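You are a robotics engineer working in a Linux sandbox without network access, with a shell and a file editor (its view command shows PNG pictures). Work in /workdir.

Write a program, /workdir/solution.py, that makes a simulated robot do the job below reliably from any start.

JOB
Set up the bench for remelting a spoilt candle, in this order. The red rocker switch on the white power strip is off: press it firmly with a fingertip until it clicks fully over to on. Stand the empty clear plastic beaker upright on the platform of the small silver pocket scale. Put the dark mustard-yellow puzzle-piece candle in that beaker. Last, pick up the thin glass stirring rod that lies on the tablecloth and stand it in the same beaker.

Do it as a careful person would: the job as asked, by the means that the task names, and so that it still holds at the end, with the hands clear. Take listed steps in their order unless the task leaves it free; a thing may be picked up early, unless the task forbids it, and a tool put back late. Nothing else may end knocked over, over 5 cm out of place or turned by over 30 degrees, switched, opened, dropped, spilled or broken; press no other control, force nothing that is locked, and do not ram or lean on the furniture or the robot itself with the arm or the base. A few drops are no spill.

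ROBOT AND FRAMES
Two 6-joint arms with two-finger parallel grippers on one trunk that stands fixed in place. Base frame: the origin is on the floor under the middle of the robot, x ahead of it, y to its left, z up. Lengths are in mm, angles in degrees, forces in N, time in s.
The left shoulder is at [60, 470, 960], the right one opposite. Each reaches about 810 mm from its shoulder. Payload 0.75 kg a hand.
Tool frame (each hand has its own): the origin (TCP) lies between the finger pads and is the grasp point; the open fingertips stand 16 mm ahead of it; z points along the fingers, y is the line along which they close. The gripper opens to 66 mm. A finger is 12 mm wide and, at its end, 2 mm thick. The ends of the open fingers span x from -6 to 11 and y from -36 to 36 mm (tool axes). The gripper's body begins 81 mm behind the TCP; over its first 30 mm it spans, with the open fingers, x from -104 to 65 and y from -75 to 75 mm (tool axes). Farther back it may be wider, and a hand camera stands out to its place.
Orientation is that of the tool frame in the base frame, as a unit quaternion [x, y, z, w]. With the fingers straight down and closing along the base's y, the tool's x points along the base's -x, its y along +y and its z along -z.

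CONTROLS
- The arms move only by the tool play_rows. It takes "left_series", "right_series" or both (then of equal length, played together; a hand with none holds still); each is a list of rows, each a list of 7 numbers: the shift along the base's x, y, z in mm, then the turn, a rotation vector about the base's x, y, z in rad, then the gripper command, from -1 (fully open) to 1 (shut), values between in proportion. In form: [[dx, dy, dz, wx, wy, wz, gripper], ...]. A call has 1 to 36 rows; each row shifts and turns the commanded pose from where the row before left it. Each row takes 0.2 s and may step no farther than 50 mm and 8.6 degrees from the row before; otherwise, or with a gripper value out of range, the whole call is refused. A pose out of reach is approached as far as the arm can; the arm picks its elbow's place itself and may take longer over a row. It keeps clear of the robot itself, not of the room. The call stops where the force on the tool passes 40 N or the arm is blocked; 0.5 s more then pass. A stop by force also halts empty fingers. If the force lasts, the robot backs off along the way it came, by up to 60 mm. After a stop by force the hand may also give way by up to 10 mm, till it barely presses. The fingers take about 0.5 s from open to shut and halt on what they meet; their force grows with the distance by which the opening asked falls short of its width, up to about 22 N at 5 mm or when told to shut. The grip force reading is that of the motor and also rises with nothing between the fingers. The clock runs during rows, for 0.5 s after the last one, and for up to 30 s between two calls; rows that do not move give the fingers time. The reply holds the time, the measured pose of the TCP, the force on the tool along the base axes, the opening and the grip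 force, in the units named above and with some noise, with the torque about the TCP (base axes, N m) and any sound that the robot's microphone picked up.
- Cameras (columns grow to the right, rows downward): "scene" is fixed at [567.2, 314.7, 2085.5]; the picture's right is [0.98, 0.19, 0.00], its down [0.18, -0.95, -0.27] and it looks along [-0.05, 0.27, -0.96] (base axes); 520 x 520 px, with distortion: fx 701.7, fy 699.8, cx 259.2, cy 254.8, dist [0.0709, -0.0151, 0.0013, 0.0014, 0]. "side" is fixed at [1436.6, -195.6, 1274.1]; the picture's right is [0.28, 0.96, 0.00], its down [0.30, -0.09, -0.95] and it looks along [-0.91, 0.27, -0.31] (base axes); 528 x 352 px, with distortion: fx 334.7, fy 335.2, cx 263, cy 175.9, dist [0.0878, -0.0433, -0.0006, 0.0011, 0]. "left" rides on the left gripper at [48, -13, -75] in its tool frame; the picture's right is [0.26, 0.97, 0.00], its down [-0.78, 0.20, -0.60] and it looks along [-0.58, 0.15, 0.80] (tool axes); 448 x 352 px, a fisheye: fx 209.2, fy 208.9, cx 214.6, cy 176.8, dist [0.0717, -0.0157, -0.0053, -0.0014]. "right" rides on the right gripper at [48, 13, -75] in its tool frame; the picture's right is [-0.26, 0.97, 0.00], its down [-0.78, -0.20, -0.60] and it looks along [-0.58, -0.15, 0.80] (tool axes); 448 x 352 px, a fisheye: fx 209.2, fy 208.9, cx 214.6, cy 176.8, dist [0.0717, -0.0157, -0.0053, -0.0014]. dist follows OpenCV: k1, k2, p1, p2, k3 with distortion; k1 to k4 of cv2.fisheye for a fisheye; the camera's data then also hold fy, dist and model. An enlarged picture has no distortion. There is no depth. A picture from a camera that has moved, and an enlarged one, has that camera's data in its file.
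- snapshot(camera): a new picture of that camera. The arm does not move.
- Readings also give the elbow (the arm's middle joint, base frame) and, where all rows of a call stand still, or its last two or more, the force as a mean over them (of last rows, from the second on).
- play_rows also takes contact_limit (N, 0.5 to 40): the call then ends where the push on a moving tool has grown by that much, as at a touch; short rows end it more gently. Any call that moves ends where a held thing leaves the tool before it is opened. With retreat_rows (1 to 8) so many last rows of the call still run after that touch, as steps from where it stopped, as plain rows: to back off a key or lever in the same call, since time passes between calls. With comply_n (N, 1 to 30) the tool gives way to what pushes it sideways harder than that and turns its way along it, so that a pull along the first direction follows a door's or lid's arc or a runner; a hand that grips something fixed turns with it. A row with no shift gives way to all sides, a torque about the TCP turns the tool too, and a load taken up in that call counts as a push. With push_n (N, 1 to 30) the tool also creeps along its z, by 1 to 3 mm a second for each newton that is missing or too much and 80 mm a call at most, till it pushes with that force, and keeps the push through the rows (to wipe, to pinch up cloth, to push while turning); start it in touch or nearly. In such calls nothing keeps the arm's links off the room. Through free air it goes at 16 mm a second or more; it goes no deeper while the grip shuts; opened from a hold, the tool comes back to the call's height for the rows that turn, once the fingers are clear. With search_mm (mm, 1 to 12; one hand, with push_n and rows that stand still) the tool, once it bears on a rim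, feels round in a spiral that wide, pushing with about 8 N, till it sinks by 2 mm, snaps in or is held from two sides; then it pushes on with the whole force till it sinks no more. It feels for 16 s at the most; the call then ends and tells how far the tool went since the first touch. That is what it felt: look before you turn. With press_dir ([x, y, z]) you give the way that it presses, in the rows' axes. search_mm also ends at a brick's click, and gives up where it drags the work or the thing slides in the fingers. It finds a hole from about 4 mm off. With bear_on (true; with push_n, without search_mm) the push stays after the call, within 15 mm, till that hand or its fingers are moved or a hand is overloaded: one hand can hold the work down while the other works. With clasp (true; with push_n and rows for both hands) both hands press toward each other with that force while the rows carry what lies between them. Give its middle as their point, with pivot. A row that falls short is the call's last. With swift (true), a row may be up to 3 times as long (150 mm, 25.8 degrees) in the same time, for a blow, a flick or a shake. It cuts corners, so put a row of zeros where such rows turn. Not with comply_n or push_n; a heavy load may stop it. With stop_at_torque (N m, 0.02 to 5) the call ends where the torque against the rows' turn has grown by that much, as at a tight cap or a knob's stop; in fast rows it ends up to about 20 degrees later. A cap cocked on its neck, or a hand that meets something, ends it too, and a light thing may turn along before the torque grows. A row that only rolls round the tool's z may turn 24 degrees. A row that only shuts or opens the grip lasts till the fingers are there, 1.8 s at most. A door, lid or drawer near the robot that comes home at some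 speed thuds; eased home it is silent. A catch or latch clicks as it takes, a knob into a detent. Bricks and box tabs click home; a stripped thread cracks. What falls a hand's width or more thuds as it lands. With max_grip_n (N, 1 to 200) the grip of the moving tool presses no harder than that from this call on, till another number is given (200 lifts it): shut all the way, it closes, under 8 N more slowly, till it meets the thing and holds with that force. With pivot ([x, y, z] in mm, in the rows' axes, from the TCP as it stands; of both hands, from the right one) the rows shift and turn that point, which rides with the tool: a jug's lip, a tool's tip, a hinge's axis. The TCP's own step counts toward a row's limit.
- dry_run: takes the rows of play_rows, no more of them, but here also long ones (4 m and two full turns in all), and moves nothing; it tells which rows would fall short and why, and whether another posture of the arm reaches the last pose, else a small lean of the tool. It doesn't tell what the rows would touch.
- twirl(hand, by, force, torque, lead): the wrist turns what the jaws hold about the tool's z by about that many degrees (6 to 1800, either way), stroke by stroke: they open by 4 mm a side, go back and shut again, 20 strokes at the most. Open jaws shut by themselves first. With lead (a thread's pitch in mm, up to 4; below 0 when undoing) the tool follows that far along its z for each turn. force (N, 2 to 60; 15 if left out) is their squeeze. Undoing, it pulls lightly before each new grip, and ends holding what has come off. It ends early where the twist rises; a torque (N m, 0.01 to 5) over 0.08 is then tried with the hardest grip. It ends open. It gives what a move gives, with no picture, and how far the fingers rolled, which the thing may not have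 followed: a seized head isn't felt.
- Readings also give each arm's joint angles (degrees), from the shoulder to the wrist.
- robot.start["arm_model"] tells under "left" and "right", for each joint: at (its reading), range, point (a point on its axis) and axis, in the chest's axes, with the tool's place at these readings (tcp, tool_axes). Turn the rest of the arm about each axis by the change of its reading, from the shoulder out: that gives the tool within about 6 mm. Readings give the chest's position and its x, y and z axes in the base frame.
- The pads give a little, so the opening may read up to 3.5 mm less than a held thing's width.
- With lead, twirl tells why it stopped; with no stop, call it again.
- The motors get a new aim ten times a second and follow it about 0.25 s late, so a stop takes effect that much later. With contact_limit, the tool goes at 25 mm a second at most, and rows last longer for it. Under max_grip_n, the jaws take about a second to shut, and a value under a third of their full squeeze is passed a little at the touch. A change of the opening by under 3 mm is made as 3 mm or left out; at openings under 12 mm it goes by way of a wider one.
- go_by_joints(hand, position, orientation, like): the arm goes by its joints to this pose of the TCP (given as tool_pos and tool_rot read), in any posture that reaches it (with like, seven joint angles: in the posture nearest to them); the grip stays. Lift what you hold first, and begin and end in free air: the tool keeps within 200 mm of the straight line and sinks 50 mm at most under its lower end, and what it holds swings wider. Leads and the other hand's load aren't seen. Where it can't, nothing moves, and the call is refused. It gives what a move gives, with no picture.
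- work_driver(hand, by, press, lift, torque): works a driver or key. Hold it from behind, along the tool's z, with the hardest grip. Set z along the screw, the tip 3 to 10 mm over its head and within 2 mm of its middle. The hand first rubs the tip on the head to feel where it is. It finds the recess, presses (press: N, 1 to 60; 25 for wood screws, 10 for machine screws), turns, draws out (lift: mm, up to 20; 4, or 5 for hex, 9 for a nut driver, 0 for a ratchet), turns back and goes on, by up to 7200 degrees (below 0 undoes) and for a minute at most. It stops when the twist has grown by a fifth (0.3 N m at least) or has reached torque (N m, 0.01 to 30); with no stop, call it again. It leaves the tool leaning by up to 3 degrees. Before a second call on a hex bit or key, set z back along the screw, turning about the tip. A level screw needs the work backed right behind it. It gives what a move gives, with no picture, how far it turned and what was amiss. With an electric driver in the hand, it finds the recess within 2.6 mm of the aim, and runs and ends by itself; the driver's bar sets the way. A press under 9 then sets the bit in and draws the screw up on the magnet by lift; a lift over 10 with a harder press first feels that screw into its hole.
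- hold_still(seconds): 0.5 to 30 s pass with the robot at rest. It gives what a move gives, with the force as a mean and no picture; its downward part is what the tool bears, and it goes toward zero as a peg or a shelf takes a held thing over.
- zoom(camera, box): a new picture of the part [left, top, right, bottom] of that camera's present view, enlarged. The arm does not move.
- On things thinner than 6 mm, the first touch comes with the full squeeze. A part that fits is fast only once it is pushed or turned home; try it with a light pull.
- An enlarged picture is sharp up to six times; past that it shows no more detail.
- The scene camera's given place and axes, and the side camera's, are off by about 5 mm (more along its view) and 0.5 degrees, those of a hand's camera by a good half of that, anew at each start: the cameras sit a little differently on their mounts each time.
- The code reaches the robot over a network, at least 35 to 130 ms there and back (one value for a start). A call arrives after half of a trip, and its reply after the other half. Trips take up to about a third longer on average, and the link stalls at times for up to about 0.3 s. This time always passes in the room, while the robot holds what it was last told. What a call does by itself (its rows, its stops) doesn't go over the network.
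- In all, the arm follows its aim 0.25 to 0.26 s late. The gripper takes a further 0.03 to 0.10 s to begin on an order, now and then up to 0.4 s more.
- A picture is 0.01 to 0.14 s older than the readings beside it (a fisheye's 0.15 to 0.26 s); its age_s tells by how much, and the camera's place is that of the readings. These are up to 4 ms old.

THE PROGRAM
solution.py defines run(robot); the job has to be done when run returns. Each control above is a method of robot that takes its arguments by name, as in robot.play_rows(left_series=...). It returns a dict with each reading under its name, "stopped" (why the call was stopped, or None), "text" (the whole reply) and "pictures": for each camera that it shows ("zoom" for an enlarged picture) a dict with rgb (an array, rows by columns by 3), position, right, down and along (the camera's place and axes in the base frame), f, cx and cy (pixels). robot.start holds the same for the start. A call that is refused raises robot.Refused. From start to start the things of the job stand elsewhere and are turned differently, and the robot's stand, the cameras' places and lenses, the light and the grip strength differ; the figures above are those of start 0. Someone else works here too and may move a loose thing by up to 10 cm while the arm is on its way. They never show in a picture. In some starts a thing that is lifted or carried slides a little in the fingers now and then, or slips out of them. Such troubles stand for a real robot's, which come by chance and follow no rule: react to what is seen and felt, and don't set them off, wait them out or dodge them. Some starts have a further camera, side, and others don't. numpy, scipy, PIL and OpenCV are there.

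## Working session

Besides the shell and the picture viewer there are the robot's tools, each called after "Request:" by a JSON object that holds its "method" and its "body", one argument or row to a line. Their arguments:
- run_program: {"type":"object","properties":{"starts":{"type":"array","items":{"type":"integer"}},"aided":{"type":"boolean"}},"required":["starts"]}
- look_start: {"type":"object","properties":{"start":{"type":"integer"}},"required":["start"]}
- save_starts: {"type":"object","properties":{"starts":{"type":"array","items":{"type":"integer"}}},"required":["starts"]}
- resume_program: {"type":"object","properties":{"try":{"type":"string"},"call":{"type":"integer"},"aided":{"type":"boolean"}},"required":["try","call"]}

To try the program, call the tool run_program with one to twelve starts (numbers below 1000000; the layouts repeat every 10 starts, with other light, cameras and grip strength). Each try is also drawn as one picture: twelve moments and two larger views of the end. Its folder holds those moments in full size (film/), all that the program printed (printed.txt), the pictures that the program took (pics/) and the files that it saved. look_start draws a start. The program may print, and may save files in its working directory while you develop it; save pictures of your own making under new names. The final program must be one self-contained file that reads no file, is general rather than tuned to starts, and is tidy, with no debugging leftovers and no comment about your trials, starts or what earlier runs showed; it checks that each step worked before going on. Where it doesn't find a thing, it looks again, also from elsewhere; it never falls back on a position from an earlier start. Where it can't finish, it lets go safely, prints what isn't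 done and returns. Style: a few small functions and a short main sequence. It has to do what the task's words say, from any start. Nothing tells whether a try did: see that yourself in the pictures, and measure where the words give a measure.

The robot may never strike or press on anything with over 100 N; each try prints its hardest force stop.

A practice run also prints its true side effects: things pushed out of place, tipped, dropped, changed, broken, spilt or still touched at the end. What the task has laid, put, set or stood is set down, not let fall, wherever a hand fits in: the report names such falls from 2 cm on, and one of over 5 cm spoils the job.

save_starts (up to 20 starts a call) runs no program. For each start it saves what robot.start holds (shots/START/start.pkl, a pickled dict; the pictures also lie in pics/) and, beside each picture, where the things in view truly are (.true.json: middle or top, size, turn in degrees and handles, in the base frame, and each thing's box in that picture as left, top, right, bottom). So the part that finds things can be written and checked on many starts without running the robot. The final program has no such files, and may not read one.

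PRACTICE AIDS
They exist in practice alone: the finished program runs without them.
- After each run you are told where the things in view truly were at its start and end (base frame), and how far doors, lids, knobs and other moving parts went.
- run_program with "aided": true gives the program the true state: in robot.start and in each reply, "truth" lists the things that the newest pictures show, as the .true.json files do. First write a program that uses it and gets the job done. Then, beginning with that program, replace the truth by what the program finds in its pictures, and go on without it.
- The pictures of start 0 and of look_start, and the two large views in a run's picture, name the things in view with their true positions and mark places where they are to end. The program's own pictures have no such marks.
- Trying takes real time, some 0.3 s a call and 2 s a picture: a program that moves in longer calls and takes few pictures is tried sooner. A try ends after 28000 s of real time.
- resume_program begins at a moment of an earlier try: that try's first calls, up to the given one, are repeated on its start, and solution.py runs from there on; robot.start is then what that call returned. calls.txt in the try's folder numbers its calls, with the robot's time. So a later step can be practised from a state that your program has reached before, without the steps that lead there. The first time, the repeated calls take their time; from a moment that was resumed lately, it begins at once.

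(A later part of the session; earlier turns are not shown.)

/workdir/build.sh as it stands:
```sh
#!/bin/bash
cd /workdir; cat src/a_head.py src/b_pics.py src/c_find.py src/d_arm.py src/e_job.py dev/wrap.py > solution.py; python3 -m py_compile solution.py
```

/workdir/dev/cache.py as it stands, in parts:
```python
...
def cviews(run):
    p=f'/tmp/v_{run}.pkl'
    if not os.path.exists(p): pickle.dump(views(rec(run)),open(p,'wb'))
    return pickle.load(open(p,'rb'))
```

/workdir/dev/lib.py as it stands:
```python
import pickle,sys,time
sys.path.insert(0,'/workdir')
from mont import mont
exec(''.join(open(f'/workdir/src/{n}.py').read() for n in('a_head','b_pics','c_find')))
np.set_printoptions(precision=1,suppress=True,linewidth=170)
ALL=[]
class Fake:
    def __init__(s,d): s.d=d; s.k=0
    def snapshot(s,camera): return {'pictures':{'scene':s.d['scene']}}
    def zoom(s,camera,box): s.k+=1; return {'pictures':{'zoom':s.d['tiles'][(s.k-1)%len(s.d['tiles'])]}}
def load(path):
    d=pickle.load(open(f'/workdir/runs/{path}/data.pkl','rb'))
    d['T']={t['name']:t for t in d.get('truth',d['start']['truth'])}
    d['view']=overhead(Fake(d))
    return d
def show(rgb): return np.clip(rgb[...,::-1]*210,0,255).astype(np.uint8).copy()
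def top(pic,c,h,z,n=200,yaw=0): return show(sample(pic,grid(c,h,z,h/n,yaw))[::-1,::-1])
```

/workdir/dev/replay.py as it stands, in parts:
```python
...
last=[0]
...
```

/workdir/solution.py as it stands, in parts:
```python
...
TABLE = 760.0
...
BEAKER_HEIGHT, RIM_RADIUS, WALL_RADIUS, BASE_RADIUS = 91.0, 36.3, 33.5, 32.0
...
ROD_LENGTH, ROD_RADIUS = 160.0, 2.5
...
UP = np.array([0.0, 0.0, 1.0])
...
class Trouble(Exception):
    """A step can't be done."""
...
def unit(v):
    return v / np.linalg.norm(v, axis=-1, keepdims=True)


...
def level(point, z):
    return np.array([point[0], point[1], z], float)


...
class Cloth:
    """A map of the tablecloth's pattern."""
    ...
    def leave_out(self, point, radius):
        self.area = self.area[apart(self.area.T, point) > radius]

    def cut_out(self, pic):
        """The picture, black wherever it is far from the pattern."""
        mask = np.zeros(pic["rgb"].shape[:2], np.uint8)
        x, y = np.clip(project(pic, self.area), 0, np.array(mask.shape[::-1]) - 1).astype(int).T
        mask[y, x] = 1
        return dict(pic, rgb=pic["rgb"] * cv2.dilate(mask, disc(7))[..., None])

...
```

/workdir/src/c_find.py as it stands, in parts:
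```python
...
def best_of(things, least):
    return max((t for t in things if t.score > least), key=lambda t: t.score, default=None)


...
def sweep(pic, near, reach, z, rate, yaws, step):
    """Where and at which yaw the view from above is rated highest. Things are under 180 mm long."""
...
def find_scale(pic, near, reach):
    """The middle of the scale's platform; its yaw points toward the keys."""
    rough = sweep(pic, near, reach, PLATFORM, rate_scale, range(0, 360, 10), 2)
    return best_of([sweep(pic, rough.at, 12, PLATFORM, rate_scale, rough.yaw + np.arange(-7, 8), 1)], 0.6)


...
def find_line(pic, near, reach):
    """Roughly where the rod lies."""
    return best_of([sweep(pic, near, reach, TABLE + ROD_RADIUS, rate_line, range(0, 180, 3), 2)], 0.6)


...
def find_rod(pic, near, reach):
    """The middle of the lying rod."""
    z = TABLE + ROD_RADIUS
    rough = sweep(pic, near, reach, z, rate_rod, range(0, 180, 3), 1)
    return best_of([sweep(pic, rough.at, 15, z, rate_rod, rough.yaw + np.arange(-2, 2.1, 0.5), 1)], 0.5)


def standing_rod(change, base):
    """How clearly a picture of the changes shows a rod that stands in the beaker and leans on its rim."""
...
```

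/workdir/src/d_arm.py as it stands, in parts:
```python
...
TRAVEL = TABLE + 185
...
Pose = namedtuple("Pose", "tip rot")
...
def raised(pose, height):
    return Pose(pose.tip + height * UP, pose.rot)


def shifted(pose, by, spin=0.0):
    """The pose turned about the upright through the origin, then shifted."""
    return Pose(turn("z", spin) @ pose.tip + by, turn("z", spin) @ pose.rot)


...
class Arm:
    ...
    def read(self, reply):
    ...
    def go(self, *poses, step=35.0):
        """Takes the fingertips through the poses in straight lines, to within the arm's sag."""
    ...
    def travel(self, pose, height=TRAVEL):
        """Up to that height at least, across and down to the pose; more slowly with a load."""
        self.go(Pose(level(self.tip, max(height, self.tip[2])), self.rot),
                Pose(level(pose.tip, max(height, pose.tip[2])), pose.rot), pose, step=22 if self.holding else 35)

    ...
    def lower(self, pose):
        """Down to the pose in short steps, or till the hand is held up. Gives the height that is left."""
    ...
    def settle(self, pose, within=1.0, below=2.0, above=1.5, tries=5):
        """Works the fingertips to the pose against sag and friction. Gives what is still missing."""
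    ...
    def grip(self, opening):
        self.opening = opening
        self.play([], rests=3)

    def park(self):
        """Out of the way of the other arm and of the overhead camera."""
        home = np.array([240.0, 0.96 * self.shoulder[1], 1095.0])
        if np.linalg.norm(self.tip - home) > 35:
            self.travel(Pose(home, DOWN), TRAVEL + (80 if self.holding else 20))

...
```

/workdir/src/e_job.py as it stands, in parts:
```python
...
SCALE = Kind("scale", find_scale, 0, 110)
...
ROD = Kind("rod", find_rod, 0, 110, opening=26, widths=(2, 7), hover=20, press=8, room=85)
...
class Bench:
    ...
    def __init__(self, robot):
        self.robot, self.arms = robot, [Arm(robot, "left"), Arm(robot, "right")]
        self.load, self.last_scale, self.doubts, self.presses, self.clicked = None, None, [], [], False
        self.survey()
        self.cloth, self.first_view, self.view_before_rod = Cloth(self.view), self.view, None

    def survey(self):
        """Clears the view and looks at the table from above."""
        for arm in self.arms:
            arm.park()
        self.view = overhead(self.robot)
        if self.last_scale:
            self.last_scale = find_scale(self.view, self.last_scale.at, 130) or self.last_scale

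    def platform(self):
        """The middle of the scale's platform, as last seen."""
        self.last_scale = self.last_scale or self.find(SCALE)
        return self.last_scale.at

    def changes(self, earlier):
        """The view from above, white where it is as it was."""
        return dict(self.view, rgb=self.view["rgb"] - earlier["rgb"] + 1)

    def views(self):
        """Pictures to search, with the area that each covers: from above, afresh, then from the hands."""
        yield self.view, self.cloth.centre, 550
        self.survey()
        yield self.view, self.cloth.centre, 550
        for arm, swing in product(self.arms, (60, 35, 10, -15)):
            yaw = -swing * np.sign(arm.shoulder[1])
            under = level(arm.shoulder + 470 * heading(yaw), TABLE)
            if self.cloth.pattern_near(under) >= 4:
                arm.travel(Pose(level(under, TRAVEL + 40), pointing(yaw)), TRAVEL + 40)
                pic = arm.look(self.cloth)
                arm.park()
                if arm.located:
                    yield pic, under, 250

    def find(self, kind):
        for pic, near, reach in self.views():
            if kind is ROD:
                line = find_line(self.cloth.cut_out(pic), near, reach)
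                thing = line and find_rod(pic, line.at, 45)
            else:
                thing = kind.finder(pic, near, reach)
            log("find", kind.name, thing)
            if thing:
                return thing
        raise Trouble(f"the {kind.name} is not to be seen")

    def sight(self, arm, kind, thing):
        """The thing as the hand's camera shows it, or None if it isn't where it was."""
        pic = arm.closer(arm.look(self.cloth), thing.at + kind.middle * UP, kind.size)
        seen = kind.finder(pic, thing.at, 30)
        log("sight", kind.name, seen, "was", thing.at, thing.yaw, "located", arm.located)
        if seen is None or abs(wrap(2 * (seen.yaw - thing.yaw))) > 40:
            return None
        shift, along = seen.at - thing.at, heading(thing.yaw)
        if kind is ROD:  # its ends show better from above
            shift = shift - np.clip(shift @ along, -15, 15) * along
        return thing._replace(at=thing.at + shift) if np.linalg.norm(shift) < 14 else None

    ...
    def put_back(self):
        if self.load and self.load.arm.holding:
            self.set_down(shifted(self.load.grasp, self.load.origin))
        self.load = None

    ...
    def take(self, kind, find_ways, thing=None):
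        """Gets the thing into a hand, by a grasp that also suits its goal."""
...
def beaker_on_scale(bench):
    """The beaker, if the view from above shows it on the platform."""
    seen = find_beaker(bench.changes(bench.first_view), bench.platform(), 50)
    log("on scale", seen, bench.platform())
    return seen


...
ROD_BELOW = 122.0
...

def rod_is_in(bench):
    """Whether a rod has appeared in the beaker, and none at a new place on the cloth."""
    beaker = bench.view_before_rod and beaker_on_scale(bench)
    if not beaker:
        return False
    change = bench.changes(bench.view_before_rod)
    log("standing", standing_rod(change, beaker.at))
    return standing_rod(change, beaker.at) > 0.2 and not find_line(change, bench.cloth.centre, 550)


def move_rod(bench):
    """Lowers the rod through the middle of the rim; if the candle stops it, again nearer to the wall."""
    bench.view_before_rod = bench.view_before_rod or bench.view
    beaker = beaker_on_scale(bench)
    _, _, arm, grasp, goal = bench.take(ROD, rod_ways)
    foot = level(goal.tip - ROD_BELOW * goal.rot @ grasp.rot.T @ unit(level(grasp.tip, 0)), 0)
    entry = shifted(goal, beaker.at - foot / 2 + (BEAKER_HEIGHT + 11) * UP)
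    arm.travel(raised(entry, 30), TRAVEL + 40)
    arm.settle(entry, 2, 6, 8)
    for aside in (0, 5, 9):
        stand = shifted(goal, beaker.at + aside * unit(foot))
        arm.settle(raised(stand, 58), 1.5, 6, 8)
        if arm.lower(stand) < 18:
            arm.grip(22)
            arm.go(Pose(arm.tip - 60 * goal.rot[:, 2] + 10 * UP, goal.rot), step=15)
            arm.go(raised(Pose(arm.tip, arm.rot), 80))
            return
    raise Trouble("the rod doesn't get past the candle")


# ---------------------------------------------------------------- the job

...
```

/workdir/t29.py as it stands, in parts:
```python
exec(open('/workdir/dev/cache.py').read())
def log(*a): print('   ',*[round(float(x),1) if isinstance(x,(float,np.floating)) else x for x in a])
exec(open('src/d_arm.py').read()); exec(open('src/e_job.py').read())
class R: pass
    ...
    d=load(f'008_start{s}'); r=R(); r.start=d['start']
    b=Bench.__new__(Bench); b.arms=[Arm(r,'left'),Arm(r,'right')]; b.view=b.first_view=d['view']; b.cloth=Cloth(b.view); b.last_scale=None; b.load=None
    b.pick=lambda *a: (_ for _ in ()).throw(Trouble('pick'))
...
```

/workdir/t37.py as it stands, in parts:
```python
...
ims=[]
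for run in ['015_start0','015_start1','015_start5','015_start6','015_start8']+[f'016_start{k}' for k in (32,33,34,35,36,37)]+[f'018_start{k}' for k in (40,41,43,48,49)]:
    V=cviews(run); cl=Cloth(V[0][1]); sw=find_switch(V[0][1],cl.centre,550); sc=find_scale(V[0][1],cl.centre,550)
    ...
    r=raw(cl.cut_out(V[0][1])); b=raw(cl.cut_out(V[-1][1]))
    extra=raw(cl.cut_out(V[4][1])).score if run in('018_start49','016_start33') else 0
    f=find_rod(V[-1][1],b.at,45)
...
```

View /workdir/pics/a.png

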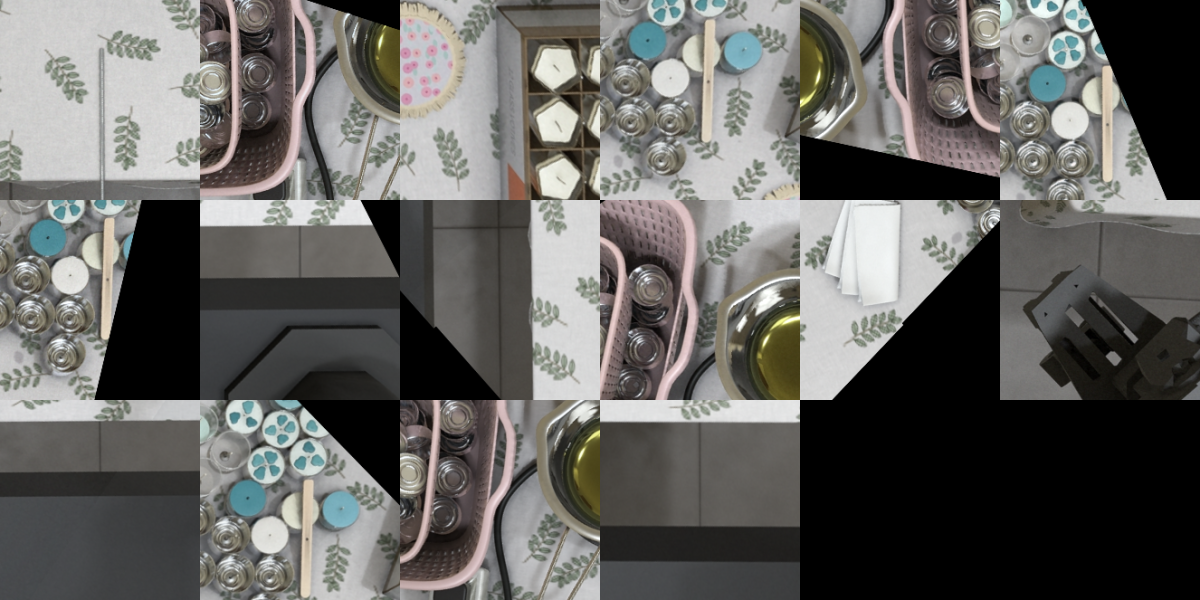

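```bash
cd /workdir && python3 - <<'E'
def sub(path, old, new, n=1):
    s=open(path).read(); assert s.count(old)==1, (path, old, s.count(old))
    open(path,'w').write(s.replace(old,new))
J='src/e_job.py'; A='src/d_arm.py'; C='src/c_find.py'
sub(C,'''    """Roughly where the rod lies."""
    return best_of([sweep(pic, near, reach, TABLE + ROD_RADIUS, rate_line, range(0, 180, 3), 2)], 0.6)
''','''    """Roughly where the rod lies. The wider the search, the clearer it has to be."""
    line = sweep(pic, near, reach, TABLE + ROD_RADIUS, rate_line, range(0, 180, 3), 2)
    return best_of([line], 0.6 if reach > 150 else 0.4)
''')
sub(J,'''        self.load, self.last_scale, self.doubts, self.presses, self.clicked = None, None, [], [], False
''','''        self.load, self.seen, self.doubts, self.presses, self.clicked = None, {}, [], [], False
''')
sub(J,'''        if self.last_scale:
            self.last_scale = find_scale(self.view, self.last_scale.at, 130) or self.last_scale
''','''        if SCALE in self.seen:
            self.seen[SCALE] = find_scale(self.view, self.seen[SCALE].at, 130) or self.seen[SCALE]
''')
sub(J,'''        self.last_scale = self.last_scale or self.find(SCALE)
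        return self.last_scale.at
''','''        return (self.seen.get(SCALE) or self.find(SCALE)).at
''')
sub(J,'''    def views(self):
        """Pictures to search, with the area that each covers: from above, afresh, then from the hands."""
''','''    def views(self, last):
        """Pictures and areas to search: round the last sighting, all the table, afresh, then from the hands."""
        if last:
            yield self.view, last.at, 130
''')
sub(J,'''in self.views():''','''in self.views(self.seen.get(kind)):''')
sub(J,'''            if thing:
                return thing
''','''            if thing:
                self.seen[kind] = thing
                return thing
''')
sub(J,'''        if kind is ROD:  # its ends show better from above
            shift = shift - np.clip(shift @ along, -15, 15) * along
''','''        if kind is ROD:  # its ends show only from above
            shift = shift - shift @ along * along
''')
s=open(J).read(); a=s.index('def rod_is_in(bench):'); b=s.index('# ---------------------------------------------------------------- the job')
open(J,'w').write(s[:a]+'''def rod_is_in(bench):
    beaker = bench.view_before_rod and beaker_on_scale(bench)
    log("standing", beaker and standing_rod(bench.changes(bench.view_before_rod), beaker.at))
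    return beaker and standing_rod(bench.changes(bench.view_before_rod), beaker.at) > 0.2


def move_rod(bench):
    """Lowers the rod till its foot meets the beaker's floor; if it is stopped higher up, again a little aside."""
    bench.view_before_rod = bench.view_before_rod or bench.view
    beaker = beaker_on_scale(bench)
    bench.cloth.leave_out(beaker.at, 60)
    _, _, arm, grasp, goal = bench.take(ROD, rod_ways)
    foot = goal.tip - ROD_BELOW * goal.rot @ grasp.rot.T @ unit(level(grasp.tip, 0))
    arm.travel(raised(shifted(goal, beaker.at), BEAKER_HEIGHT + 40), TRAVEL + 40)
    for outward in (0, 6, -6, 10):
        stand = shifted(goal, beaker.at + outward * unit(level(foot, 0)))
        arm.settle(raised(stand, BEAKER_HEIGHT + 30), 2, 10, 15)
        if arm.lower(raised(stand, -15)) < 40:
            arm.grip(22)
            arm.go(Pose(arm.tip - 60 * goal.rot[:, 2] + 15 * UP, goal.rot), step=15)
            arm.go(raised(Pose(arm.tip, arm.rot), 80))
            return
    arm.park()
    bench.put_back()
    raise Trouble("the rod doesn't get down to the beaker's floor")


'''+s[b:])
E
sed -i 's/b.last_scale=None/b.seen={}/' t29.py; ./build.sh; cat > t38.py <<'E'
exec(open('/workdir/dev/cache.py').read())
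for run in ['015_start1','015_start5','015_start6','015_start8']+[f'016_start{k}' for k in (32,33,34,35,36,37)]+[f'018_start{k}' for k in (40,41,43,48,49)]:
    V=cviews(run); cl=Cloth(V[0][1]); sc=find_scale(V[0][1],cl.centre,550); cl.leave_out(sc.at,60)
    r=find_line(cl.cut_out(V[0][1]),cl.centre,550)
    b=sweep(cl.cut_out(V[-1][1]), r.at, 130, TABLE + ROD_RADIUS, rate_line, range(0, 180, 3), 2)
    print(run,'near false',round(b.score,2),b.at-r.at,find_rod(V[-1][1],b.at,45), find_line(cl.cut_out(V[4][1]),r.at,130) if run in('018_start49','016_start33') else '',flush=True)
E
python3 t38.py; python3 dev/replay.py 018_start48 solution.py 2>&1 | head -8
```

```text
015_start1 near false 0.05 [-106.4  -10.1    0. ] None 
015_start5 near false 0.19 [ -56. -116.    0.] Thing(at=array([270.7,  52.6, 762.5], dtype=float32), yaw=np.float64(90.0), score=np.float64(0.8323942422866821)) 
015_start6 near false 0.03 [ 22. 118.   0.] None 
015_start8 near false 0.06 [-108.8  -11.6    0. ] None 
016_start32 near false 0.05 [-104.4    1.5    0. ] None 
016_start33 near false 0.04 [-96.  86.   0.] None Thing(at=array([334.8, -62.2, 762.5], dtype=float32), yaw=0, score=np.float64(0.918340802192688))
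016_start34 near false 0.05 [-75.1 -16.7   0. ] None 
016_start35 near false 0.06 [-96.7  78.3   0. ] None 
016_start36 near false 0.05 [-105.     5.1    0. ] None 
016_start37 near false 0.06 [-107.     0.4    0. ] None 
018_start40 near false 0.12 [-127.1   -6.7    0. ] Thing(at=array([437. , 441. , 762.5], dtype=float32), yaw=np.float64(135.0), score=np.float64(0.6738377213478088)) 
018_start41 near false 0.05 [-94.  86.   0.] None 
018_start43 near false 0.02 [-96.  86.   0.] None 
018_start48 near false 0.04 [-78.8  80.2   0. ] None 
018_start49 near false 0.06 [-96.  86.   0.] None Thing(at=array([320. ,  57.4, 762.5], dtype=float32), yaw=12, score=np.float64(0.5736044049263))
rec 85
imports 173
peak 333 at ('STEP', 'switch on the power strip')
peak 404 at ('find', 'scale')
peak 441 at ('find', 'beaker')
the left arm fell short
the left arm fell short
the left arm fell short
```

Request:
{"method": "run_program", "body": {
  "starts": [50,52,54,55,56,57],
  "aided": true
}}

```text
start 50: the program ran to its end; ended at 287 s after 304 calls; force stops 0; side effects: none; picture: runs/019_start50/film.png
truly, at the start (base frame, mm): power strip switch middle [464.0, 836.0, 790.0], turned to -12.0 degrees (shut -12.0, open 12.0); plastic beaker middle [734.0, 498.0, 805.0], turned -144.0 degrees; scale platform top [625.0, 653.0, 777.0], turned -45.0 degrees; puzzle piece candle middle [616.0, 418.0, 782.0], turned 100.0 degrees; glass stirring rod middle [491.0, 463.0, 762.0], turned -45.0 degrees; wax beaker top [734.0, 498.0, 764.0], turned -144.0 degrees
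truly, at the end (base frame, mm): power strip switch middle [464.0, 836.0, 790.0], turned to 12.0 degrees (shut -12.0, open 12.0); plastic beaker middle [626.0, 656.0, 822.0], turned -157.0 degrees; scale platform top [625.0, 653.0, 777.0], turned -45.0 degrees; puzzle piece candle middle [629.0, 646.0, 804.0], turned -159.0 degrees; glass stirring rod middle [491.0, 463.0, 762.0], turned -45.0 degrees; wax beaker top [626.0, 656.0, 781.0], turned -157.0 degrees
truly, parts that move: power strip switch turns from -12 (shut) to 12 (open) degrees: -12 at the start, -12 to 12 on the way, 12 at the end; scale power key slides from 0 (shut) to 2 (open) mm: -0 at the start, -0 to -0 on the way, -0 at the end; tare key slides from 0 (shut) to 2 (open) mm: -0 at the start, -0 to -0 on the way, -0 at the end; heat dial turns from 0 (shut) to 180 (open) degrees: 0 at the start, 0 to 0 on the way, 0 at the end
the rod is no longer seen where it was
the fingers missed the rod
the fingers missed the rod
the fingers missed the rod
the fingers missed the rod
the fingers missed the rod
Not done: stand the rod in the beaker

start 52: the program ran to its end; ended at 230 s after 208 calls; force stops 0; side effects: none; picture: runs/019_start52/film.png
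truly, at the start (base frame, mm): power strip switch middle [519.0, 263.0, 790.0], turned to -12.0 degrees (shut -12.0, open 12.0); plastic beaker middle [473.0, -116.0, 805.0], turned 112.0 degrees; scale platform top [504.0, 20.0, 777.0], turned -90.0 degrees; puzzle piece candle middle [352.0, 81.0, 782.0], turned 2.0 degrees; glass stirring rod middle [275.0, -20.0, 762.0], turned -90.0 degrees; wax beaker top [473.0, -116.0, 764.0], turned 112.0 degrees; tare key middle [440.0, 6.0, 775.0], slid to -0.0 (shut 0.0, open 2.0); scale power key middle [440.0, 34.0, 775.0], slid to -0.0 (shut 0.0, open 2.0); pocket scale middle [480.0, 20.0, 768.0], turned -90.0 degrees; paper tissue middle [573.0, -187.0, 762.0], its own corners [[595.0, -142.0, 760.0], [591.0, -141.0, 761.0], [590.0, -141.0, 761.0], [594.0, -143.0, 762.0]], 29% lying open; paper tissue middle [574.0, -202.0, 765.0], its own corners [[588.0, -154.0, 762.0], [584.0, -153.0, 762.0], [584.0, -154.0, 763.0], [588.0, -155.0, 764.0]], 28% lying open; paper tissue middle [581.0, -213.0, 767.0], its own corners [[585.0, -164.0, 766.0], [581.0, -164.0, 766.0], [581.0, -164.0, 767.0], [585.0, -164.0, 767.0]], 29% lying open; wood slice coaster middle [664.0, -51.0, 765.0], turned -50.0 degrees; wicked tealight tin middle [675.0, -167.0, 770.0], turned 126.0 degrees
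truly, at the end (base frame, mm): power strip switch middle [519.0, 263.0, 790.0], turned to 12.0 degrees (shut -12.0, open 12.0); plastic beaker middle [503.0, 24.0, 822.0], turned 89.0 degrees; scale platform top [504.0, 20.0, 777.0], turned -90.0 degrees; puzzle piece candle middle [500.0, 19.0, 803.0], turned 142.0 degrees; glass stirring rod middle [527.0, 35.0, 856.0], turned -131.0 degrees; wax beaker top [503.0, 24.0, 781.0], turned 89.0 degrees
truly, parts that move: power strip switch turns from -12 (shut) to 12 (open) degrees: -12 at the start, -12 to 12 on the way, 12 at the end; tare key slides from 0 (shut) to 2 (open) mm: -0 at the start, -0 to -0 on the way, -0 at the end; scale power key slides from 0 (shut) to 2 (open) mm: -0 at the start, -0 to -0 on the way, -0 at the end; heat dial turns from 0 (shut) to 180 (open) degrees: 0 at the start, 0 to 0 on the way, 0 at the end
the rod is no longer seen where it was
Done.

start 54: the program ran to its end; ended at 194 s after 185 calls; force stops 0; side effects: none; picture: runs/019_start54/film.png
truly, at the start (base frame, mm): power strip switch middle [519.0, 263.0, 790.0], turned to -12.0 degrees (shut -12.0, open 12.0); plastic beaker middle [450.0, -156.0, 805.0], turned -129.0 degrees; scale platform top [504.0, 20.0, 777.0], turned -90.0 degrees; puzzle piece candle middle [319.0, -70.0, 782.0], turned -105.0 degrees; glass stirring rod middle [275.0, -20.0, 762.0], turned -90.0 degrees; wax beaker top [450.0, -156.0, 764.0], turned -129.0 degrees; tare key middle [440.0, 6.0, 775.0], slid to -0.0 (shut 0.0, open 2.0); scale power key middle [440.0, 34.0, 775.0], slid to -0.0 (shut 0.0, open 2.0); pocket scale middle [480.0, 20.0, 768.0], turned -90.0 degrees; paper tissue middle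 [573.0, -187.0, 762.0], its own corners [[595.0, -142.0, 760.0], [591.0, -141.0, 761.0], [590.0, -141.0, 761.0], [594.0, -143.0, 762.0]], 29% lying open; paper tissue middle [574.0, -202.0, 765.0], its own corners [[588.0, -154.0, 762.0], [584.0, -154.0, 762.0], [584.0, -154.0, 763.0], [588.0, -155.0, 764.0]], 28% lying open; paper tissue middle [581.0, -214.0, 767.0], its own corners [[585.0, -164.0, 766.0], [581.0, -164.0, 766.0], [581.0, -164.0, 767.0], [585.0, -165.0, 767.0]], 29% lying open; hot plate cord middle [538.0, 207.0, 749.0]; power strip middle [563.0, 263.0, 774.0], turned -90.0 degrees; hot plate plug middle [600.0, 263.0, 790.0], turned -90.0 degrees; empty tealight tin middle [675.0, 306.0, 868.0], turned -93.0 degrees
truly, at the end (base frame, mm): power strip switch middle [519.0, 262.0, 790.0], turned to 12.0 degrees (shut -12.0, open 12.0); plastic beaker middle [504.0, 22.0, 822.0], turned -152.0 degrees; scale platform top [504.0, 20.0, 777.0], turned -90.0 degrees; puzzle piece candle middle [505.0, 19.0, 803.0], turned -38.0 degrees; glass stirring rod middle [522.0, 17.0, 849.0], turned -36.0 degrees; wax beaker top [504.0, 22.0, 781.0], turned -152.0 degrees
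truly, parts that move: power strip switch turns from -12 (shut) to 12 (open) degrees: -12 at the start, -12 to 12 on the way, 12 at the end; tare key slides from 0 (shut) to 2 (open) mm: -0 at the start, -0 to -0 on the way, -0 at the end; scale power key slides from 0 (shut) to 2 (open) mm: -0 at the start, -0 to -0 on the way, -0 at the end; heat dial turns from 0 (shut) to 180 (open) degrees: 0 at the start, 0 to 0 on the way, 0 at the end
Done.

start 55: the program ran to its end; ended at 179 s after 175 calls; force stops 0; side effects: none; picture: runs/019_start55/film.png
truly, at the start (base frame, mm): power strip switch middle [569.0, 413.0, 790.0], turned to -12.0 degrees (shut -12.0, open 12.0); plastic beaker middle [509.0, -64.0, 805.0], turned -18.0 degrees; scale platform top [554.0, 170.0, 777.0], turned -90.0 degrees; puzzle piece candle middle [330.0, 39.0, 782.0], turned 142.0 degrees; glass stirring rod middle [325.0, 130.0, 762.0], turned -90.0 degrees; wax beaker top [509.0, -64.0, 764.0], turned -18.0 degrees; tare key middle [490.0, 156.0, 775.0], slid to -0.0 (shut 0.0, open 2.0); scale power key middle [490.0, 184.0, 775.0], slid to -0.0 (shut 0.0, open 2.0); paper tissue middle [624.0, -52.0, 765.0], its own corners [[638.0, -4.0, 762.0], [634.0, -4.0, 762.0], [634.0, -4.0, 763.0], [638.0, -5.0, 764.0]], 28% lying open; paper tissue middle [623.0, -37.0, 762.0], its own corners [[645.0, 8.0, 760.0], [641.0, 9.0, 761.0], [640.0, 9.0, 761.0], [644.0, 7.0, 762.0]], 29% lying open; pocket scale middle [530.0, 170.0, 768.0], turned -90.0 degrees; paper tissue middle [631.0, -64.0, 767.0], its own corners [[635.0, -14.0, 766.0], [631.0, -14.0, 766.0], [631.0, -14.0, 767.0], [635.0, -15.0, 767.0]], 29% lying open
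truly, at the end (base frame, mm): power strip switch middle [569.0, 412.0, 790.0], turned to 12.0 degrees (shut -12.0, open 12.0); plastic beaker middle [553.0, 171.0, 822.0], turned 55.0 degrees; scale platform top [554.0, 170.0, 777.0], turned -90.0 degrees; puzzle piece candle middle [552.0, 170.0, 803.0], turned 164.0 degrees; glass stirring rod middle [571.0, 173.0, 849.0], turned -87.0 degrees; wax beaker top [553.0, 171.0, 781.0], turned 55.0 degrees
truly, parts that move: power strip switch turns from -12 (shut) to 12 (open) degrees: -12 at the start, -12 to 12 on the way, 12 at the end; tare key slides from 0 (shut) to 2 (open) mm: -0 at the start, -0 to -0 on the way, -0 at the end; scale power key slides from 0 (shut) to 2 (open) mm: -0 at the start, -0 to -0 on the way, -0 at the end; heat dial turns from 0 (shut) to 180 (open) degrees: 0 at the start, 0 to 0 on the way, 0 at the end
Done.

start 56: the program ran to its end; ended at 283 s after 303 calls; force stops 0; side effects: none; picture: runs/019_start56/film.png
truly, at the start (base frame, mm): power strip switch middle [569.0, 413.0, 790.0], turned to -12.0 degrees (shut -12.0, open 12.0); plastic beaker middle [429.0, 30.0, 805.0], turned -148.0 degrees; scale platform top [554.0, 170.0, 777.0], turned -90.0 degrees; puzzle piece candle middle [407.0, -51.0, 782.0], turned -165.0 degrees; glass stirring rod middle [325.0, 130.0, 762.0], turned -90.0 degrees; wax beaker top [429.0, 30.0, 764.0], turned -148.0 degrees; scale power key middle [490.0, 184.0, 775.0], slid to -0.0 (shut 0.0, open 2.0); tare key middle [490.0, 156.0, 775.0], slid to -0.0 (shut 0.0, open 2.0); pocket scale middle [530.0, 170.0, 768.0], turned -90.0 degrees; hot plate cord middle [588.0, 357.0, 749.0]; paper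 tissue middle [623.0, -37.0, 762.0], its own corners [[645.0, 8.0, 760.0], [641.0, 9.0, 761.0], [640.0, 9.0, 761.0], [644.0, 7.0, 762.0]], 29% lying open; paper tissue middle [624.0, -52.0, 765.0], its own corners [[638.0, -4.0, 762.0], [634.0, -4.0, 762.0], [634.0, -4.0, 763.0], [638.0, -5.0, 764.0]], 28% lying open; power strip middle [613.0, 413.0, 774.0], turned -90.0 degrees; paper tissue middle [631.0, -64.0, 767.0], its own corners [[635.0, -14.0, 766.0], [631.0, -14.0, 766.0], [631.0, -14.0, 767.0], [635.0, -15.0, 767.0]], 29% lying open; hot plate plug middle [650.0, 413.0, 790.0], turned -90.0 degrees
truly, at the end (base frame, mm): power strip switch middle [569.0, 412.0, 790.0], turned to 12.0 degrees (shut -12.0, open 12.0); plastic beaker middle [555.0, 170.0, 822.0], turned -131.0 degrees; scale platform top [554.0, 170.0, 777.0], turned -90.0 degrees; puzzle piece candle middle [500.0, 94.0, 766.0], turned 168.0 degrees; glass stirring rod middle [325.0, 130.0, 762.0], turned -90.0 degrees; wax beaker top [555.0, 170.0, 781.0], turned -131.0 degrees
truly, parts that move: power strip switch turns from -12 (shut) to 12 (open) degrees: -12 at the start, -12 to 12 on the way, 12 at the end; scale power key slides from 0 (shut) to 2 (open) mm: -0 at the start, -0 to -0 on the way, -0 at the end; tare key slides from 0 (shut) to 2 (open) mm: -0 at the start, -0 to -0 on the way, -0 at the end; heat dial turns from 0 (shut) to 180 (open) degrees: 0 at the start, 0 to 0 on the way, 0 at the end
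the left arm was stopped (stopped in row 20 (left hand): the held thing left the tool; the commanded pose is now the measured one)
the candle is no longer seen where it was
the candle is no longer seen where it was
the fingers missed the candle
the fingers missed the candle
the fingers missed the candle
Not done: put the candle in the beaker; stand the rod in the beaker

start 57: the program ran to its end; ended at 194 s after 184 calls; force stops 0; side effects: none; picture: runs/019_start57/film.png
truly, at the start (base frame, mm): power strip switch middle [519.0, 313.0, 790.0], turned to -12.0 degrees (shut -12.0, open 12.0); plastic beaker middle [430.0, -68.0, 805.0], turned 41.0 degrees; scale platform top [504.0, 70.0, 777.0], turned -90.0 degrees; puzzle piece candle middle [413.0, 121.0, 782.0], turned 175.0 degrees; glass stirring rod middle [275.0, 30.0, 762.0], turned -90.0 degrees; wax beaker top [430.0, -68.0, 764.0], turned 41.0 degrees; tare key middle [440.0, 56.0, 775.0], slid to -0.0 (shut 0.0, open 2.0); scale power key middle [440.0, 84.0, 775.0], slid to -0.0 (shut 0.0, open 2.0); pocket scale middle [480.0, 70.0, 768.0], turned -90.0 degrees; power strip middle [563.0, 313.0, 774.0], turned -90.0 degrees; hot plate plug middle [600.0, 313.0, 790.0], turned -90.0 degrees; hot plate cord middle [538.0, 257.0, 749.0]; empty tealight tin middle [649.0, 428.0, 870.0], turned -107.0 degrees; empty tealight tin middle [650.0, 396.0, 855.0], turned -90.0 degrees; empty tealight tin middle [675.0, 356.0, 868.0], turned -93.0 degrees; empty tealight tin middle [663.0, 352.0, 847.0], turned -74.0 degrees
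truly, at the end (base frame, mm): power strip switch middle [519.0, 313.0, 790.0], turned to 12.0 degrees (shut -12.0, open 12.0); plastic beaker middle [505.0, 69.0, 822.0], turned 66.0 degrees; scale platform top [504.0, 70.0, 777.0], turned -90.0 degrees; puzzle piece candle middle [495.0, 63.0, 804.0], turned 136.0 degrees; glass stirring rod middle [524.0, 75.0, 850.0], turned -89.0 degrees; wax beaker top [505.0, 69.0, 781.0], turned 66.0 degrees
truly, parts that move: power strip switch turns from -12 (shut) to 12 (open) degrees: -12 at the start, -12 to 12 on the way, 12 at the end; tare key slides from 0 (shut) to 2 (open) mm: -0 at the start, -0 to -0 on the way, -0 at the end; scale power key slides from 0 (shut) to 2 (open) mm: -0 at the start, -0 to -0 on the way, -0 at the end; heat dial turns from 0 (shut) to 180 (open) degrees: 0 at the start, 0 to 0 on the way, 0 at the end
Done.
```

```bash
cd /workdir; grep -n "fingers" runs/019_start50/log.txt | head; awk '/STEP stand the rod/{c++} c>=1 && c<=2' runs/019_start50/log.txt | grep -v "^on scale\|^patch" | cut -c1-190
```

```text
6:fingers left [ 4.9  0.5 17.5] 0.22
9:fingers left [ 4.6  0.8 17.6] 0.47
157:TROUBLE the fingers missed the rod
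189:TROUBLE the fingers missed the rod
222:TROUBLE the fingers missed the rod
257:TROUBLE the fingers missed the rod
288:TROUBLE the fingers missed the rod
STEP stand the rod in the beaker
find rod Thing(at=array([504.8, 355.7, 762.5], dtype=float32), yaw=135.0, score=0.9103066325187683)
way rod 3.5 -13.83 left [-45. -10.   0.] [ 27.6 -27.6   0.4] goal [  4.5  15.6 124.3] giver 3.37 left taker -15.36 left
  #143 t=135 l n=16 tip [530.6 323.5 813.4] lag [-0.8  0.4 -0.9] ang [-46.6  -9.2  -0.6] F [ 5.2 -0.5  5.9] w 26.1 
  look #145 sure=True jump [-1.9  1.6 -0.9] [0.2 0.  0.2] tip [528.7 325.1 812.6] q [19.9, 40.5, 0.0, 73.8, -0.9, 73.4, -23.0]
  #146 t=137 l n=2 tip [529.1 328.3 788.4] lag [-3.   0.3 -2.4] ang [-45.4 -10.   -0.6] F [-1.4 -0.9  5.1] w 26.1 
  #147 t=138 l n=1 tip [530.4 328.7 786.3] lag [-5.   0.8 -4.4] ang [-45.2 -10.   -0.7] F [-20.1   6.2   1.6] w 26.1 
  #148 t=139 l n=1 tip [532.2 328.1 784.8] lag [-5.1  0.7 -5.9] ang [-45.2 -10.1  -0.8] F [-20.6   6.7   2.4] w 26.1 
  look #150 sure=True jump [-0.1 -0.3 -0. ] [-0.   0.1  0. ] tip [532.2 327.8 784.8] q [19.4, 44.2, 0.0, 72.6, -0.9, 71.7, -22.3]
sight rod None was [504.8 355.7 762.5] 135.0 located True
TROUBLE the rod is no longer seen where it was
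  #152 t=143 l n=16 tip [ 243.2  453.6 1103.2] lag [ 1.4 -2.  -0.1] ang [ 1.8 -0.2  0. ] F [10.2 -3.7  6.8] w 26.1 
standing 0.02
STEP stand the rod in the beaker
find rod Thing(at=array([505.5, 355. , 762.5], dtype=float32), yaw=135.0, score=0.905927300453186)
way rod 3.5 -13.84 left [-45. -10.   0.] [ 27.6 -27.6   0.4] goal [  4.5  15.6 124.3] giver 3.36 left taker -15.36 left
  #163 t=151 l n=16 tip [529.9 322.5 815.4] lag [-1.8 -0.1  0.4] ang [-46.4  -9.4  -0.6] F [ 4.7 -1.9  5.8] w 26.1 
  look #165 sure=True jump [-0.   0.4 -0.4] [ 0.  -0.1 -0. ] tip [529.9 322.9 815. ] q [20.1, 40.6, 0.0, 73.0, -0.8, 74.0, -22.9]
  #166 t=152 l n=2 tip [530.7 327.  791.3] lag [-2.2 -0.3  0.6] ang [-45.5  -9.8  -0.6] F [ 1.  -0.8  4.8] w 26.1 
  #167 t=153 l n=1 tip [530.8 327.5 781.1] lag [-4.3 -0.2 -1.2] ang [-45.4 -10.   -0.7] F [-4.4  1.3  4.6] w 26.1 
  #168 t=154 l n=1 tip [531.7 328.1 778.7] lag [-5.7  0.5 -3.6] ang [-45.4 -10.1  -0.8] F [-19.8   6.4   2.2] w 26.1 
  #169 t=155 l n=1 tip [534.1 327.1 778.5] lag [-4.6  0.2 -3.7] ang [-45.4 -10.   -0.7] F [-21.3   6.    2.2] w 26.1 
  look #171 sure=False jump [0. 0. 0.] [0. 0. 0.] tip [534.1 327.1 778.5] q [19.4, 45.2, 0.0, 72.1, -0.8, 71.2, -22.3]
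sight rod None was [505.5 355.  762.5] 135.0 located False
  #173 t=156 l n=1 tip [534.2 327.3 774.4] lag [-3.9  0.2 -0.8] ang [-45.3 -10.   -0.9] F [-7.   2.7  4.3] w 26.1 
  #174 t=157 l n=1 tip [535.7 326.9 767.8] lag [-2.  -0.2 -0.3] ang [-45.4  -9.8  -0.7] F [ 2.7 -0.4  5.1] w 26.1 
  #175 t=158 l n=1 tip [533.3 327.3 762.6] lag [-1.8 -0.3 -0.6] ang [-45.5  -9.6  -0.7] F [ 4.6 -2.3  4.8] w 26.1 
  #176 t=159 l n=1 tip [532.9 327.3 756.2] lag [-2.1 -0.2  1.1] ang [-45.5  -9.6  -0.7] F [ 4.7 -2.   5.1] w 26.1 
  #177 t=161 l n=0 tip [532.1 327.8 755. ] lag [-2.9  0.2 -0.1] ang [-45.2  -9.7  -0.7] F [-1.4  0.1  4.2] w 0.0 
  #178 t=162 l n=0 tip [531.8 327.9 754.8] lag [-3.1  0.3 -0.4] ang [-45.3  -9.8  -0.7] F [-2.3  0.5  4.3] w 19.9 
  #179 t=164 l n=6 tip [545.5 323.8 792.9] lag [ -9.2   3.2 -23.2] ang [-45.2  -6.2   1.1] F [ 8.3 -2.3 -7.5] w 19.9 
  #180 t=165 l n=1 tip [548.3 322.2 802.3] lag [ -8.9   2.6 -23.6] ang [-45.2  -5.1   1.5] F [ 6.5 -3.3 -7. ] w 19.9 
TROUBLE the fingers missed the rod
  #181 t=169 l n=16 tip [ 242.2  455.5 1101.6] lag [ 0.5 -0.9 -1.5] ang [ 1.6 -0.2  0.1] F [ 9.5 -2.8  6.7] w 19.9 
standing 0.05
```

```bash
cd /workdir && awk '/STEP put the candle/{c++} c>=1 && c<=2' runs/019_start56/log.txt | grep -v "^on scale\|^patch" | cut -c1-200; python3 dev/rec.py 019_start56 0 999 0 0 c | head -30
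```

```text
STEP put the candle in the beaker
find candle Thing(at=array([408.3, -59.8, 760. ]), yaw=196, score=0.94818467)
way candle 48.62 15.0 left [ 16.  20. -16.] [ 1.   0.3 36. ] goal [ 5.1 -3.2 60. ] giver 0.4 right taker 15.0 left
  #90 t=83 l n=20 tip [423.4 -41.2 855.7] lag [-0.   1.8  0.9] ang [ 17.2  23.3 -12.7] F [ 3.2 -6.   6.2] w 34.3 
  look #92 sure=True jump [-1.6 -1.6  1. ] [0.  0.1 0.2] tip [421.8 -42.8 856.7] q [62.1, 47.1, 0.0, 56.6, -24.3, 57.8, 91.0]
  #93 t=84 l n=2 tip [411.4 -56.9 827.1] lag [0.7 2.6 1.5] ang [ 16.   21.2 -16.2] F [ 2.3 -5.2  6.4] w 34.3 
  #94 t=85 l n=1 tip [408.2 -57.9 814.1] lag [-0.5  4.  -2.5] ang [ 16.1  21.  -15.7] F [-4.9 10.2  4.1] w 34.3 
  #95 t=86 l n=1 tip [408.  -59.  811.9] lag [-1.8  4.5 -4.7] ang [ 16.   21.  -15.7] F [-12.1  26.1   1.9] w 34.3 
  #96 t=87 l n=1 tip [407.6 -58.9 814. ] lag [-3.4  5.  -8.7] ang [ 16.   20.9 -15.4] F [-11.1  21.7  -0.8] w 34.3 
  #97 t=88 l n=1 tip [408.1 -60.1 815.5] lag [-4.6  4.5 -7.2] ang [ 16.   20.7 -15.5] F [-12.3  23.1   0.3] w 34.3 
  look #99 sure=True jump [ 0.   0.1 -1.3] [ 0.   0.  -0.1] tip [408.1 -60.  814.2] q [62.9, 49.8, 0.0, 59.6, -22.6, 49.8, 92.3]
sight candle Thing(at=array([407.9, -58.6, 760. ]), yaw=194, score=0.8959068) was [408.3 -59.8 760. ] 196 located True
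  #101 t=90 l n=1 tip [408.7 -60.9 812.1] lag [-4.5  2.8 -2.3] ang [ 15.7  20.9 -15.6] F [-5.7  9.2  5.1] w 34.3 
  #102 t=91 l n=1 tip [410.3 -61.1 806.8] lag [-3.3  1.3 -0.6] ang [ 15.8  21.  -16. ] F [-1.6  4.3  3.6] w 34.3 
  #103 t=92 l n=1 tip [410.3 -60.1 801.6] lag [-2.7  0.9  1. ] ang [ 15.7  21.  -15.9] F [ 1.5 -6.   5.6] w 34.3 
  #104 t=93 l n=1 tip [409.4 -57.9 795.3] lag [-2.4  1.2  0.2] ang [ 15.7  21.1 -15.9] F [ 2.6 -5.5  5.8] w 34.3 
  #105 t=94 l n=0 tip [409.9 -57.8 796.2] lag [-2.   1.4  1.1] ang [ 15.5  21.2 -16. ] F [ 2.5 -7.5  6.9] w 11.9 
  #106 t=96 l n=5 tip [412.4 -61.5 816.9] lag [ -5.2   6.4 -28.5] ang [ 15.3  21.9 -17.9] F [ 13.4 -25.6  -5.8] w 11.9 
  #107 t=97 l n=2 tip [414.3 -64.1 832.7] lag [ -4.9   6.3 -29.9] ang [ 15.1  22.3 -19.2] F [  7.5 -14.7  -6.8] w 11.9 
  #108 t=102 l n=22 tip [529.8 136.1 939.6] lag [0. 0. 0.] ang [-29.3  13.8  -4.1] F [ 2.8 -2.5  1.8] w 0.0 stopped in row 20 (left hand): the held thing left the tool; the commanded pose is now the m
TROUBLE the left arm was stopped (stopped in row 20 (left hand): the held thing left the tool; the commanded pose is now the measured one)
  #109 t=106 l n=15 tip [ 240.8  441.2 1109.4] lag [ 5.  -0.2 10.5] ang [-0.3  0.6 -1.9] F [10.5 -2.4  8.4] w 0.0 
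STEP put the candle in the beaker
find candle None
find candle None
find candle None
  #130 t=116 l n=14 tip [301.6  75.  990.4] lag [-1.2  0.2  6. ] ang [-59.2  -1.8   1.9] F [-9.9 17.4 -5.7] w 0.0 
  look #132 sure=True jump [2.6 0.1 1.4] [ 0.1 -0.1  0.2] tip [304.2  75.1 991.8] q [60.0, 20.7, 0.0, 72.0, -2.9, 85.6, 1.2]
  #133 t=120 l n=14 tip [ 234.6  436.6 1104.9] lag [ 2.2 -2.7  8.6] ang [-0.3 -0.4 -3.3] F [ 8.1 -2.   2.3] w 0.0 
find candle Thing(at=array([493.1,  91. , 760. ]), yaw=260, score=0.7207375)
way candle 23.18 15.04 left [ 80.   5. -12.] [ 0.   0.3 36. ] goal [ 5.1 -3.2 56. ] giver 19.5 left taker 15.0 left
  #134 t=124 l n=18 tip [499.3 106.5 864.5] lag [-0.1  1.3 10.4] ang [ 81.    9.7 -11.7] F [ 4.1 -4.3  5.7] w 34.0 
  look #136 sure=True jump [-2.5 -0.9 -0.7] [-0.3  0.  -0.2] tip [496.8 105.6 863.8] q [45.4, 42.8, 0.0, 60.3, -16.1, 70.0, 131.3]
  #137 t=126 l n=2 tip [494.5  93.2 836. ] lag [ 0.9  0.9 10.3] ang [ 80.3   7.1 -11.9] F [ 4.4 -4.1  5. ] w 34.0 
  #138 t=127 l n=2 tip [492.   88.3 817.1] lag [-0.5 -1.9  9.7] ang [ 80.1   4.6 -12. ] F [ 4.  -5.4  5.8] w 34.0 
  #139 t=128 l n=1 tip [492.   91.5 813.9] lag [-1.5 -1.7  6.4] ang [ 80.1   4.8 -11.8] F [ 6.8 -7.7  3.8] w 34.0 
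  look #141 sure=True jump [ 0.  -0.6 -0.2] [ 0.2 -0.  -0. ] tip [492.   91.  813.6] q [45.3, 45.1, 0.0, 65.6, -13.0, 59.6, 130.8]
sight candle None was [493.1  91.  760. ] 260 located True
TROUBLE the candle is no longer seen where it was
  #143 t=133 l n=20 tip [ 236.9  434.5 1111.8] lag [ 3.2 -3.6 12.5] ang [-1.3  0.2 -3. ] F [11.  -2.4  8.7] w 34.0 
1 c [407, -51, 782] yaw -165.0 tilt 0 z [760.0, 804.0]
105 c [409, -54, 783] yaw -164.0 tilt 14 z [760.0, 806.0]
106 c [411, -58, 803] yaw -164.0 tilt 17 z [780.0, 827.0]
107 c [414, -62, 814] yaw -166.0 tilt 18 z [790.0, 838.0]
108 c [500, 94, 766] yaw 168.0 tilt 90 z [760.0, 773.0]
```

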